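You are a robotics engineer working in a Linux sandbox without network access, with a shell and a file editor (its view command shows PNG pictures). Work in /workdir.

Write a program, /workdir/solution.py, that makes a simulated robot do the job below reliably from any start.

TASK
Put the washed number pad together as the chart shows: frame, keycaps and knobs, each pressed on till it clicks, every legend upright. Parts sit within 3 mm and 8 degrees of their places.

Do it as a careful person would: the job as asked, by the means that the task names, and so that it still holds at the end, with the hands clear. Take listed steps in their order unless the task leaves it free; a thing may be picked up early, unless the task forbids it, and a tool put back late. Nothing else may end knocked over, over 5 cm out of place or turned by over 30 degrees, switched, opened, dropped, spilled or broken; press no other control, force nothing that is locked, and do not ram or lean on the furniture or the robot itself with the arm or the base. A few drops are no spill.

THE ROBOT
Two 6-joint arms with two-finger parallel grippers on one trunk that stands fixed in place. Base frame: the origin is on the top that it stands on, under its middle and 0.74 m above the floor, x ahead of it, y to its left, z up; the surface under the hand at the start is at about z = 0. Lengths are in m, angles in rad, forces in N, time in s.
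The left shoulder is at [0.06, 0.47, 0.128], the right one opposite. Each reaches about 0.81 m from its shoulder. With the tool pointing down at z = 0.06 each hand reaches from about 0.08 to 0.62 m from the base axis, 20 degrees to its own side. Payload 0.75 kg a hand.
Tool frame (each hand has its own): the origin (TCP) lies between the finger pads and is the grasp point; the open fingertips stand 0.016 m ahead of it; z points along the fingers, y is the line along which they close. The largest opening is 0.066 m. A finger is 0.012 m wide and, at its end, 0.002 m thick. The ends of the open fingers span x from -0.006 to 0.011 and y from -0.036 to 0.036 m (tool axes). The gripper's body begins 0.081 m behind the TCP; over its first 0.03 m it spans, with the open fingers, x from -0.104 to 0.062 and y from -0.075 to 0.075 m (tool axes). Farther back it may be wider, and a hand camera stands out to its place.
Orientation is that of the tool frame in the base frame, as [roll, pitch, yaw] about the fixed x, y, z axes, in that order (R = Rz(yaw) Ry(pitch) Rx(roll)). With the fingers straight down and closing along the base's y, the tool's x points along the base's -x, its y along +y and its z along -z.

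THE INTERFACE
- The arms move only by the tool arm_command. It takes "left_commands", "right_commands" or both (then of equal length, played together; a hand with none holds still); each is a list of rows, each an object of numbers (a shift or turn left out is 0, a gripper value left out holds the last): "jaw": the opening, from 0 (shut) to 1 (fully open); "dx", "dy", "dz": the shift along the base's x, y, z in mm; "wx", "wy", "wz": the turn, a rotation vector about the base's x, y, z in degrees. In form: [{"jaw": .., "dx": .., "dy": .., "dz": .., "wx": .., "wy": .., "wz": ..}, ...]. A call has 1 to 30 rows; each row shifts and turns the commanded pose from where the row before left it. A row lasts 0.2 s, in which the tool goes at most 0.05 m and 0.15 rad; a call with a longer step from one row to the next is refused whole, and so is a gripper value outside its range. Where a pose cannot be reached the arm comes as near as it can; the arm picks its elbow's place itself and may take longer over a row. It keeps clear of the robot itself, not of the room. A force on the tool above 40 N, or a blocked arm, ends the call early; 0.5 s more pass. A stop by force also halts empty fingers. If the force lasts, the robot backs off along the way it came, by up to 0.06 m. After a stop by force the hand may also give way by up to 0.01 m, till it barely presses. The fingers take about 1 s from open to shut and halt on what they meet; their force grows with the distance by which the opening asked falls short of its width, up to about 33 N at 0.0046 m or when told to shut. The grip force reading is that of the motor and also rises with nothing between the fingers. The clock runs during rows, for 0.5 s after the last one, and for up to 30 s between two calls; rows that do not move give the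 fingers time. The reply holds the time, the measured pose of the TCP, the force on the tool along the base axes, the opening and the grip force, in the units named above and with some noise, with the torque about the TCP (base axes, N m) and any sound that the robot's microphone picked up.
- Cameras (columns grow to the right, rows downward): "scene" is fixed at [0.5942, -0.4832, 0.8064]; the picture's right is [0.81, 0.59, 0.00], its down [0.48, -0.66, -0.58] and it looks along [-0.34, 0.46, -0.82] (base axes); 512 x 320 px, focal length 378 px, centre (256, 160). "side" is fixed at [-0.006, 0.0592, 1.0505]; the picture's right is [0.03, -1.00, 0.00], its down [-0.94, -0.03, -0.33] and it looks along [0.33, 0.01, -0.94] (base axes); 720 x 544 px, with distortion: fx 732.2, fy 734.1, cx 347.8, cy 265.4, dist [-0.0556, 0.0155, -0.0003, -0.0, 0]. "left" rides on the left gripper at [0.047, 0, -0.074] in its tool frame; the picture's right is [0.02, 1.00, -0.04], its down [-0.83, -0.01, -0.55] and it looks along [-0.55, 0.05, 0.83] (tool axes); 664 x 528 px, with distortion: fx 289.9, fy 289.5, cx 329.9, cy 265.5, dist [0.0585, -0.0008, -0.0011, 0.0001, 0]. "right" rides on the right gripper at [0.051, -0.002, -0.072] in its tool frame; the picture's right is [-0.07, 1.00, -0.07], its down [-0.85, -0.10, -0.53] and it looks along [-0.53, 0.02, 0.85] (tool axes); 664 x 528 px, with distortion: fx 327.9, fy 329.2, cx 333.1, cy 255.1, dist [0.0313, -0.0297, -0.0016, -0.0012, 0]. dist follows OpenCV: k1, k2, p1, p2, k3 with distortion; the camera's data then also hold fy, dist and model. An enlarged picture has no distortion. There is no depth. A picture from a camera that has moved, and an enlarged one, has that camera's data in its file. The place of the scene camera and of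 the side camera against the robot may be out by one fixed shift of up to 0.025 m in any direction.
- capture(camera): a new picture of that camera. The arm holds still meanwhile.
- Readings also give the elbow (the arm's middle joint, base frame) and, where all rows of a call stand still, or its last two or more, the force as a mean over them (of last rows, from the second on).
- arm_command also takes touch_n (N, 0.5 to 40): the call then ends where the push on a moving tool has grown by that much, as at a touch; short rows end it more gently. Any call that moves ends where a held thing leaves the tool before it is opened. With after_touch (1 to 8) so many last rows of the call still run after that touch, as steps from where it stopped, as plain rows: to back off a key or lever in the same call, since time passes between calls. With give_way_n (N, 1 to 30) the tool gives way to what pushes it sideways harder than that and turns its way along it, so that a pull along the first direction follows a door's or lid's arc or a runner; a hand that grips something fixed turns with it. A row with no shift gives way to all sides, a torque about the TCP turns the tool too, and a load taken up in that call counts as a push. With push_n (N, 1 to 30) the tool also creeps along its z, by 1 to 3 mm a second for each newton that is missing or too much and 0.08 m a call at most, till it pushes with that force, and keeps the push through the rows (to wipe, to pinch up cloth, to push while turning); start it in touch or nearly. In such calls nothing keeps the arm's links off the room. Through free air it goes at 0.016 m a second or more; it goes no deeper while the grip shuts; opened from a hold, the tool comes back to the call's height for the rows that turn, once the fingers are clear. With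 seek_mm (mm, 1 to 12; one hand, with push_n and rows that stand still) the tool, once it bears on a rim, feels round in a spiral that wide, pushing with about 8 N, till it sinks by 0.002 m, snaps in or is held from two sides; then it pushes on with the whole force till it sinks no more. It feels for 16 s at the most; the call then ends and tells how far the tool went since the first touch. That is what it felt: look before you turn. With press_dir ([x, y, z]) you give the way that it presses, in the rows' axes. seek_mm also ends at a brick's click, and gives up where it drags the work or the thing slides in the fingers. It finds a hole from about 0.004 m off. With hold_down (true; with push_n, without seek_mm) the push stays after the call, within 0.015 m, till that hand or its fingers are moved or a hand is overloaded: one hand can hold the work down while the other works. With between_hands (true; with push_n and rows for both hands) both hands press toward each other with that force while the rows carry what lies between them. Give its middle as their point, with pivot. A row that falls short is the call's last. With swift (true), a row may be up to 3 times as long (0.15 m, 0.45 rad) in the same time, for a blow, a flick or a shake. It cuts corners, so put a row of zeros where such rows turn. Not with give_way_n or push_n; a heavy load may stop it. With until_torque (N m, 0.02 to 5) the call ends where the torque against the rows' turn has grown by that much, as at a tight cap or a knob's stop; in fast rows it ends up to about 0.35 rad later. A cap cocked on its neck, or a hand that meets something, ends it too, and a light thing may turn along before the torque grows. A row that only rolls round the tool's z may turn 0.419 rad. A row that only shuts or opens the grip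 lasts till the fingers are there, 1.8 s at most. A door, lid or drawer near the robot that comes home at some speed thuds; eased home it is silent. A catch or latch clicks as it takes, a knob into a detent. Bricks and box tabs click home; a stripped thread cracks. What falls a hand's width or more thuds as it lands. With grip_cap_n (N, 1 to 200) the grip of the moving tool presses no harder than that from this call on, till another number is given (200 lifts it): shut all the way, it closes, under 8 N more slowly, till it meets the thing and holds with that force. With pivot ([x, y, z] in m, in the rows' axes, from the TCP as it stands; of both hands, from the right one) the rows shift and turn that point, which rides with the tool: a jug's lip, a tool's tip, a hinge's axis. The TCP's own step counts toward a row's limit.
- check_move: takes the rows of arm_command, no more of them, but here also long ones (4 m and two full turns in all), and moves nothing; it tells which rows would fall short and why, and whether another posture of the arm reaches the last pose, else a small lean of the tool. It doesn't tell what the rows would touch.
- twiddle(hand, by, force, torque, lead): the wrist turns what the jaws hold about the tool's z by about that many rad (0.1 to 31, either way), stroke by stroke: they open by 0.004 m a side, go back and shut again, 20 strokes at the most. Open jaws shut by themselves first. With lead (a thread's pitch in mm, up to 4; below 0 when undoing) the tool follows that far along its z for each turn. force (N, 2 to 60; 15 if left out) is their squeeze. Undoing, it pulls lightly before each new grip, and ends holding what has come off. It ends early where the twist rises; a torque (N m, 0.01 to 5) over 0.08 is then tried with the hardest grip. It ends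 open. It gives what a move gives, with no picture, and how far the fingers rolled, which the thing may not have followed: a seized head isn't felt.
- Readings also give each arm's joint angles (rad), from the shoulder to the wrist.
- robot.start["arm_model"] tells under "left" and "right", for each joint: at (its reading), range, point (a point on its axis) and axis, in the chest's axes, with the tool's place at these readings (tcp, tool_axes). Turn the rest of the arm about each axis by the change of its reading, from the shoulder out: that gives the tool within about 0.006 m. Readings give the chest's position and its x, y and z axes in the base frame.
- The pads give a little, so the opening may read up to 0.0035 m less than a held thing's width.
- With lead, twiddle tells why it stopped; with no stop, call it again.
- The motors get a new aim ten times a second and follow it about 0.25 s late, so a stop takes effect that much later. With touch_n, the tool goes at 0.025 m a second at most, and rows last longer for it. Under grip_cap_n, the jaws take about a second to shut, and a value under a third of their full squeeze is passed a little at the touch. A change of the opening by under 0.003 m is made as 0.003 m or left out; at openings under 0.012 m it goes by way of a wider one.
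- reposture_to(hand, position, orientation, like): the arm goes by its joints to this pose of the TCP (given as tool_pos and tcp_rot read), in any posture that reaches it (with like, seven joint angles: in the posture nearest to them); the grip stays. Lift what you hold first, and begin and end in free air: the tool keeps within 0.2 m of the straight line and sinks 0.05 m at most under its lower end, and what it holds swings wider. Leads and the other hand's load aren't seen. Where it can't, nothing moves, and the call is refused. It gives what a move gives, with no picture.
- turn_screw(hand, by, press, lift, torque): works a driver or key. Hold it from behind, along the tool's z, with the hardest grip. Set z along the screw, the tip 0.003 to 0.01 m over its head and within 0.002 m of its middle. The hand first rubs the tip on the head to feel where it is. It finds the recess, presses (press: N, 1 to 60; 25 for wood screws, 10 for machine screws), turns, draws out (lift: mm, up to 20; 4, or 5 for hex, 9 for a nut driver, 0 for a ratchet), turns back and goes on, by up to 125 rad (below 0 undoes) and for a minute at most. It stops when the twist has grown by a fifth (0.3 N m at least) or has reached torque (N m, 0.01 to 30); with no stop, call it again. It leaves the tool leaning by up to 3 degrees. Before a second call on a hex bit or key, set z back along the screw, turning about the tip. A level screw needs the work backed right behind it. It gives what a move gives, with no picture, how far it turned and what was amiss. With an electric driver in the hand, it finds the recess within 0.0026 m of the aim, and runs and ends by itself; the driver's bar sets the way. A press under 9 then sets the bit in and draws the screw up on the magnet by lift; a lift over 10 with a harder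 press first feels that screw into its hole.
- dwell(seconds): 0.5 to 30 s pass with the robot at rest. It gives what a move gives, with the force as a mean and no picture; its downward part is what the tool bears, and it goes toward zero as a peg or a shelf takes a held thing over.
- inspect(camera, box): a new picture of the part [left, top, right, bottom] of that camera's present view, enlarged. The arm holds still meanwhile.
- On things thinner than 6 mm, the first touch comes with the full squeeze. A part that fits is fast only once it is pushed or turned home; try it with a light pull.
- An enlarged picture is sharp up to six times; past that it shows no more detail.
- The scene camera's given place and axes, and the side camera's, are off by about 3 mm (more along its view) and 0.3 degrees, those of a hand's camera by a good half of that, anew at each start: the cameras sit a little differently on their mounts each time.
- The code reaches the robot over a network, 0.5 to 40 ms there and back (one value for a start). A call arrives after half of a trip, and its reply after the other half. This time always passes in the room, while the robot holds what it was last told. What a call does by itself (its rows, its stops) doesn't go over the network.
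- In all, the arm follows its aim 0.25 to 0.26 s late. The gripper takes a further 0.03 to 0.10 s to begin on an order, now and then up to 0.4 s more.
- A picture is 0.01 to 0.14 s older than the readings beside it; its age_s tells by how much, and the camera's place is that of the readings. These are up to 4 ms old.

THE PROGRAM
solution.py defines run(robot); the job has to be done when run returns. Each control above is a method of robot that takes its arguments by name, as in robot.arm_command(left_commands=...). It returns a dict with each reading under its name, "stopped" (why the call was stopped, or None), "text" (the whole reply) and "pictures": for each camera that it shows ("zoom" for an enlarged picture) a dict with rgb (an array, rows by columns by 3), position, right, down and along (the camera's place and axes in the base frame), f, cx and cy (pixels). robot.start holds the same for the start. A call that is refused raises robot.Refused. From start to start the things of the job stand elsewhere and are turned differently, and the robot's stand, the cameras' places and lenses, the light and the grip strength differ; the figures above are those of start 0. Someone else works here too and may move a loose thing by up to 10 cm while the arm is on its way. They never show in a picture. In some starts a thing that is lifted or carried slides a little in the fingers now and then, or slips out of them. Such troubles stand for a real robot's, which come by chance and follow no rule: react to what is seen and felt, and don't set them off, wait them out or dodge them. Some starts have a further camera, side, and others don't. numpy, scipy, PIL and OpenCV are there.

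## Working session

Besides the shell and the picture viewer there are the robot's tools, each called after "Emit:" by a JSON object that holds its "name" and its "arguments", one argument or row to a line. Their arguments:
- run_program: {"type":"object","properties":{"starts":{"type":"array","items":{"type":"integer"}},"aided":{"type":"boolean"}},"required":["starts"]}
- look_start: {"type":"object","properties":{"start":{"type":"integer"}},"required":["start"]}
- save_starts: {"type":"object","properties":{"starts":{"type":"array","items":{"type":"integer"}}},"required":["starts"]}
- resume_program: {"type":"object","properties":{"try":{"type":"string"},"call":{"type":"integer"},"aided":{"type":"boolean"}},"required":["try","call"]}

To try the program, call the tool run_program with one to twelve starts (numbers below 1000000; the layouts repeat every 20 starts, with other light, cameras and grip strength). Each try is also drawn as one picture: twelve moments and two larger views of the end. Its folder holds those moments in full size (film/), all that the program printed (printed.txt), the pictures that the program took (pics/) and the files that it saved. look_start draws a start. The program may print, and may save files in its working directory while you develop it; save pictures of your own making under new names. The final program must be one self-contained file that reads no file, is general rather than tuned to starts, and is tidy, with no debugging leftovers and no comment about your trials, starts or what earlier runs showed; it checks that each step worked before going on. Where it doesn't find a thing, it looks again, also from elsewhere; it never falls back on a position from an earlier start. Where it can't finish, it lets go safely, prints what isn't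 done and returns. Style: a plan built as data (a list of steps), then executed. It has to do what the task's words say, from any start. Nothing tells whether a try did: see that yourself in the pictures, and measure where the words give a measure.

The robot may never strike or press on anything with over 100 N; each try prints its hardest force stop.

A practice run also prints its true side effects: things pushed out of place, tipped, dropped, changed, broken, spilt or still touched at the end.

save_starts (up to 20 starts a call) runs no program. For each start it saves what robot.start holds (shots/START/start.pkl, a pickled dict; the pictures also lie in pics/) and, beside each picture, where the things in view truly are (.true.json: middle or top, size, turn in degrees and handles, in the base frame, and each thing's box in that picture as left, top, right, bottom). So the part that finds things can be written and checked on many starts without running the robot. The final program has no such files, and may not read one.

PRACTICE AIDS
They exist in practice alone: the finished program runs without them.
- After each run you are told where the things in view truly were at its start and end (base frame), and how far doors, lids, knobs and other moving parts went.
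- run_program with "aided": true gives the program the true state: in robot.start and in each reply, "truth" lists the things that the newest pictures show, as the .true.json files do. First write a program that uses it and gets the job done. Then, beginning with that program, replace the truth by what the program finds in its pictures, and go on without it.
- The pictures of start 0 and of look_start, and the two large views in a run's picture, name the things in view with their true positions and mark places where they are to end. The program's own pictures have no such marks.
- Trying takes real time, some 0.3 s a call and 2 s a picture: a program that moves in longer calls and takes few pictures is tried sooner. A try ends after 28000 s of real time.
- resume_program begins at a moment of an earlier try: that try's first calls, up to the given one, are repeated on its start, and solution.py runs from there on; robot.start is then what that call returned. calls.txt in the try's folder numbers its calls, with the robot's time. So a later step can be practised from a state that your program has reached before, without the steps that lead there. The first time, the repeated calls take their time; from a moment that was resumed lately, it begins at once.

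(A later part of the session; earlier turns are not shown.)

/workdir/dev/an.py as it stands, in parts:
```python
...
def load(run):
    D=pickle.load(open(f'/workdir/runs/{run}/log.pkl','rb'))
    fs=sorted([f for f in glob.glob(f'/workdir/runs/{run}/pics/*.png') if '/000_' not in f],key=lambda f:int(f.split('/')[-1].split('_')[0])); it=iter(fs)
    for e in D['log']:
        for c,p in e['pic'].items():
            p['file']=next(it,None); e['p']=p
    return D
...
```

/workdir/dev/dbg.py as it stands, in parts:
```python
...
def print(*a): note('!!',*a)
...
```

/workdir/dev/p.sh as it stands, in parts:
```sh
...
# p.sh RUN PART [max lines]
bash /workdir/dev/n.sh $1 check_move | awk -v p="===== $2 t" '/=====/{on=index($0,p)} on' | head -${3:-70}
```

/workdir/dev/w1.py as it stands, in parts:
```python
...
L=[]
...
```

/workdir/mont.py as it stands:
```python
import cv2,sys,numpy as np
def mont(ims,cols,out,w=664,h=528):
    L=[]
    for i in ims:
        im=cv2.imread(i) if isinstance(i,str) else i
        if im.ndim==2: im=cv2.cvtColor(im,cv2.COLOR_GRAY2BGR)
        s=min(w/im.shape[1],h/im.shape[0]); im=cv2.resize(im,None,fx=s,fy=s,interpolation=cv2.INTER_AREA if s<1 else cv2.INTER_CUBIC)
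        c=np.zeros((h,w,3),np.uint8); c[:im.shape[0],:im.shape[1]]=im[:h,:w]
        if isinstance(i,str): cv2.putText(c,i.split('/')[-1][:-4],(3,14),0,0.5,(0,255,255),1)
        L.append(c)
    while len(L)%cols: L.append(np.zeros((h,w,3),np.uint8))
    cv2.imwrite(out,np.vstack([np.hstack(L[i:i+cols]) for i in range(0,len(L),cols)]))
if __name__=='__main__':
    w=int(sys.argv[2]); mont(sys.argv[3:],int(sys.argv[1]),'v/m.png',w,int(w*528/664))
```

View /workdir/v/m.png

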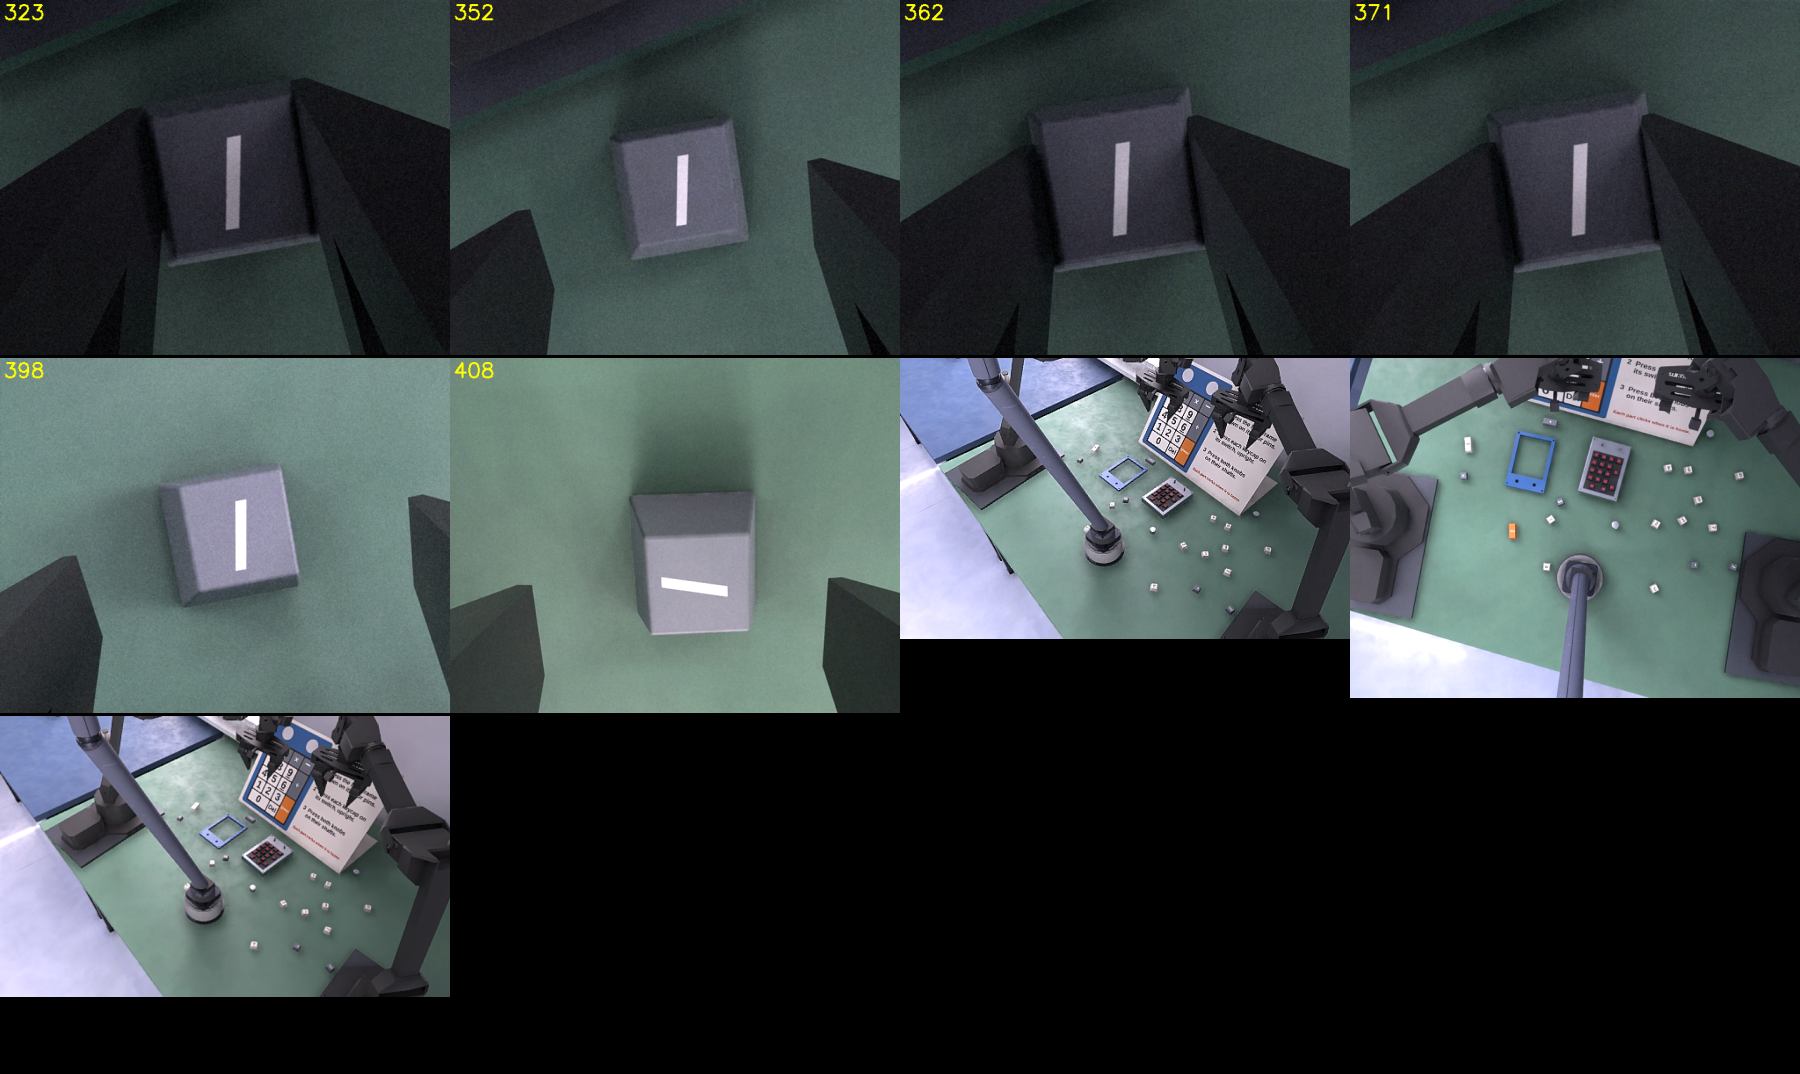

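```bash
cd /workdir/dev; cat > /tmp/b.py <<'E'
import sys; sys.path.insert(0,'/workdir/dev')
from t import *
for run,a,b,out in (('041_start94',0.28,0.5,'m'),('041_start90',0.6,0.82,'n')):
    fs=sorted([f for f in glob.glob(f'/workdir/runs/{run}/pics/*.png') if '/000_' not in f],key=lambda f:int(f.split('/')[-1].split('_')[0])); L=[]; print(len(fs))
    for f in fs[int(a*len(fs)):int(b*len(fs))]:
        im=cv2.imread(f); im=np.clip(im*1.5,0,255).astype(np.uint8); cv2.putText(im,f.split('/')[-1].split('_')[0],(5,70),0,2.6,(0,255,255),6); L.append(im)
    mont(L,12,f'/workdir/v/{out}.png',150,119)
E
python3 /tmp/b.py
```

```text
316
331
```

View /workdir/v/m.png

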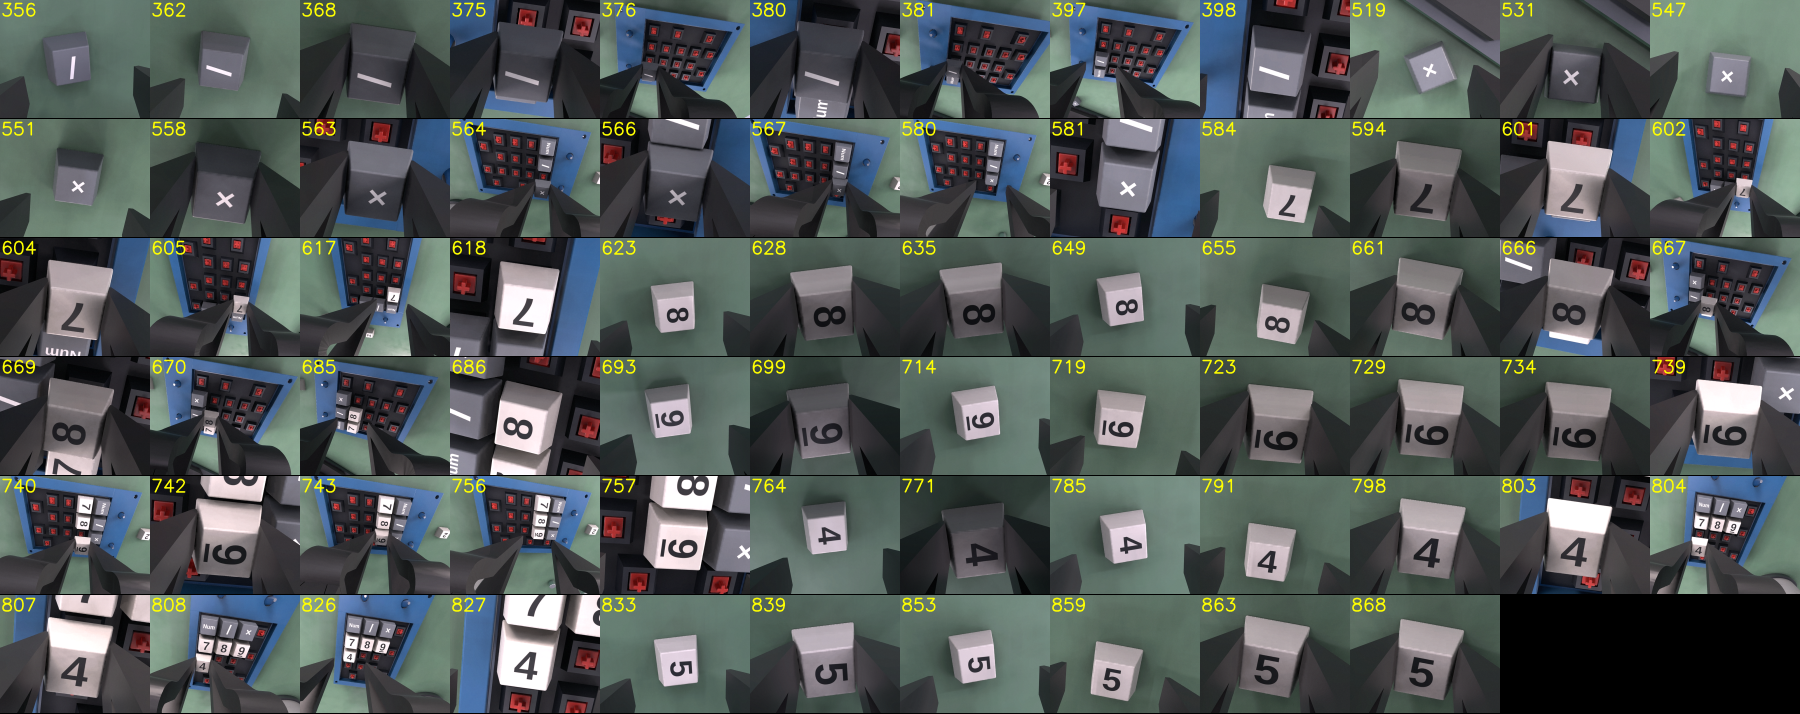

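View /workdir/v/n.png

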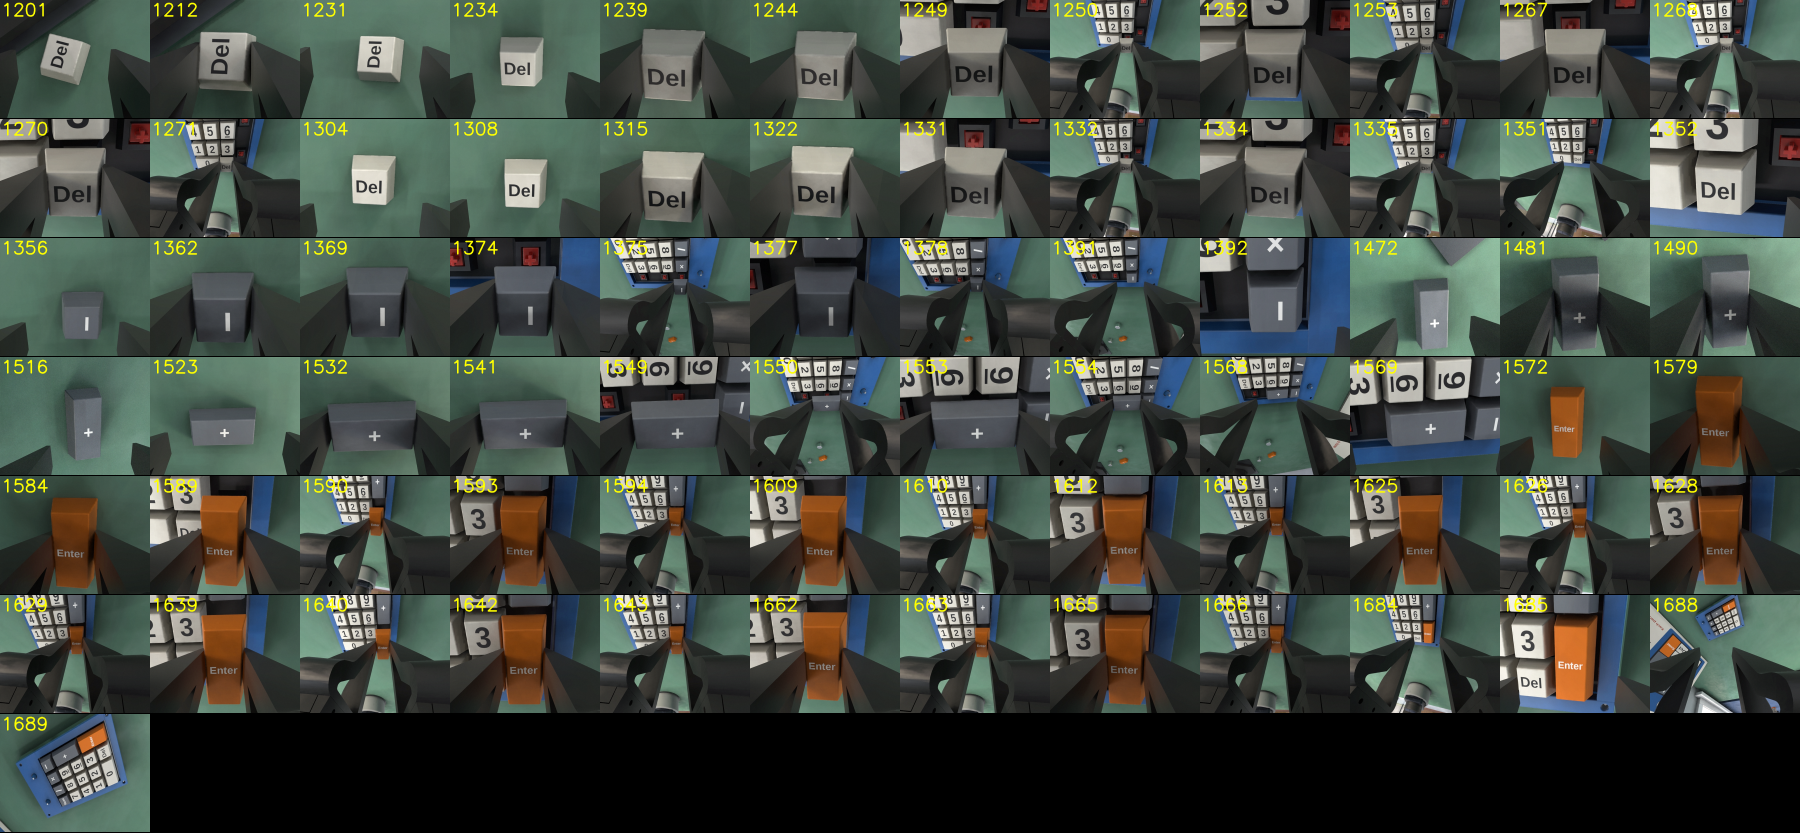

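```bash
cd /workdir/dev; cat > /tmp/b.py <<'E'
import sys; sys.path.insert(0,'/workdir/dev')
from t import *
L=[]
for run,a,b in (('041_start90',174,198),('041_start96',-43,-7)):
    fs=sorted([f for f in glob.glob(f'/workdir/runs/{run}/pics/*.png') if '/000_' not in f],key=lambda f:int(f.split('/')[-1].split('_')[0]))
    for f in fs[a:b]:
        im=cv2.imread(f); im=np.clip(im*1.5,0,255).astype(np.uint8); cv2.putText(im,f.split('/')[-1].split('_')[0],(5,70),0,2.6,(0,255,255),6); L.append(im)
mont(L,12,'/workdir/v/m.png',150,119)
E
python3 /tmp/b.py; cd ..; md5sum solution.py runs/041_start87/solution.py; grep -nE "open\(|pickle|imwrite|truth|SPY|note\(" solution.py; python3 -m py_compile solution.py && head -22 solution.py
```

```text
3cba2ab5d899035678c1f6b0f942fea0  solution.py
3cba2ab5d899035678c1f6b0f942fea0  runs/041_start87/solution.py
1297:            truth = pad @ pose(rz(x[15]), x[12:15])
1302:                off = inv(truth) @ camera @ pose(seen[:3, :3], seen[:3, 3] * (1 + x[16]))
"""Puts the number pad together: frame, keycaps and knobs, each pressed on till it clicks.

The hand cameras find everything by its edges, and tell the caps and their way round by the legends. Views of the pad
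correct the joints' readings. Each part is measured again in the fingers, lined up with the pad and pressed home.
PLAN, at the end, lists the steps.
"""

import base64
import itertools
from functools import cached_property

import cv2
import numpy as np
from scipy.optimize import least_squares
from scipy.spatial.transform import Rotation

MM = 0.001
DEG = np.pi / 180
UP = np.array([0.0, 0.0, 1.0])


# ---------------------------------------------------------------- poses
```

View /workdir/v/m.png

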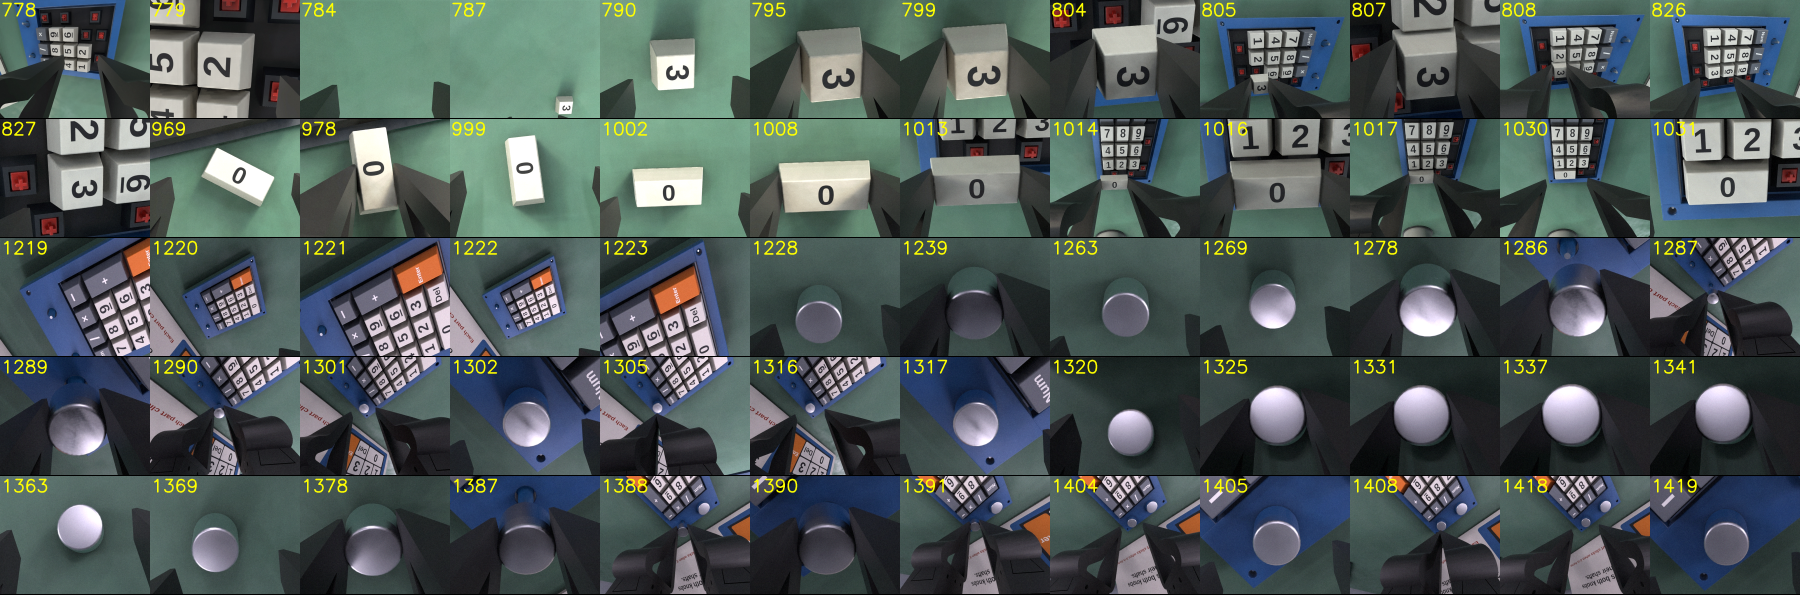

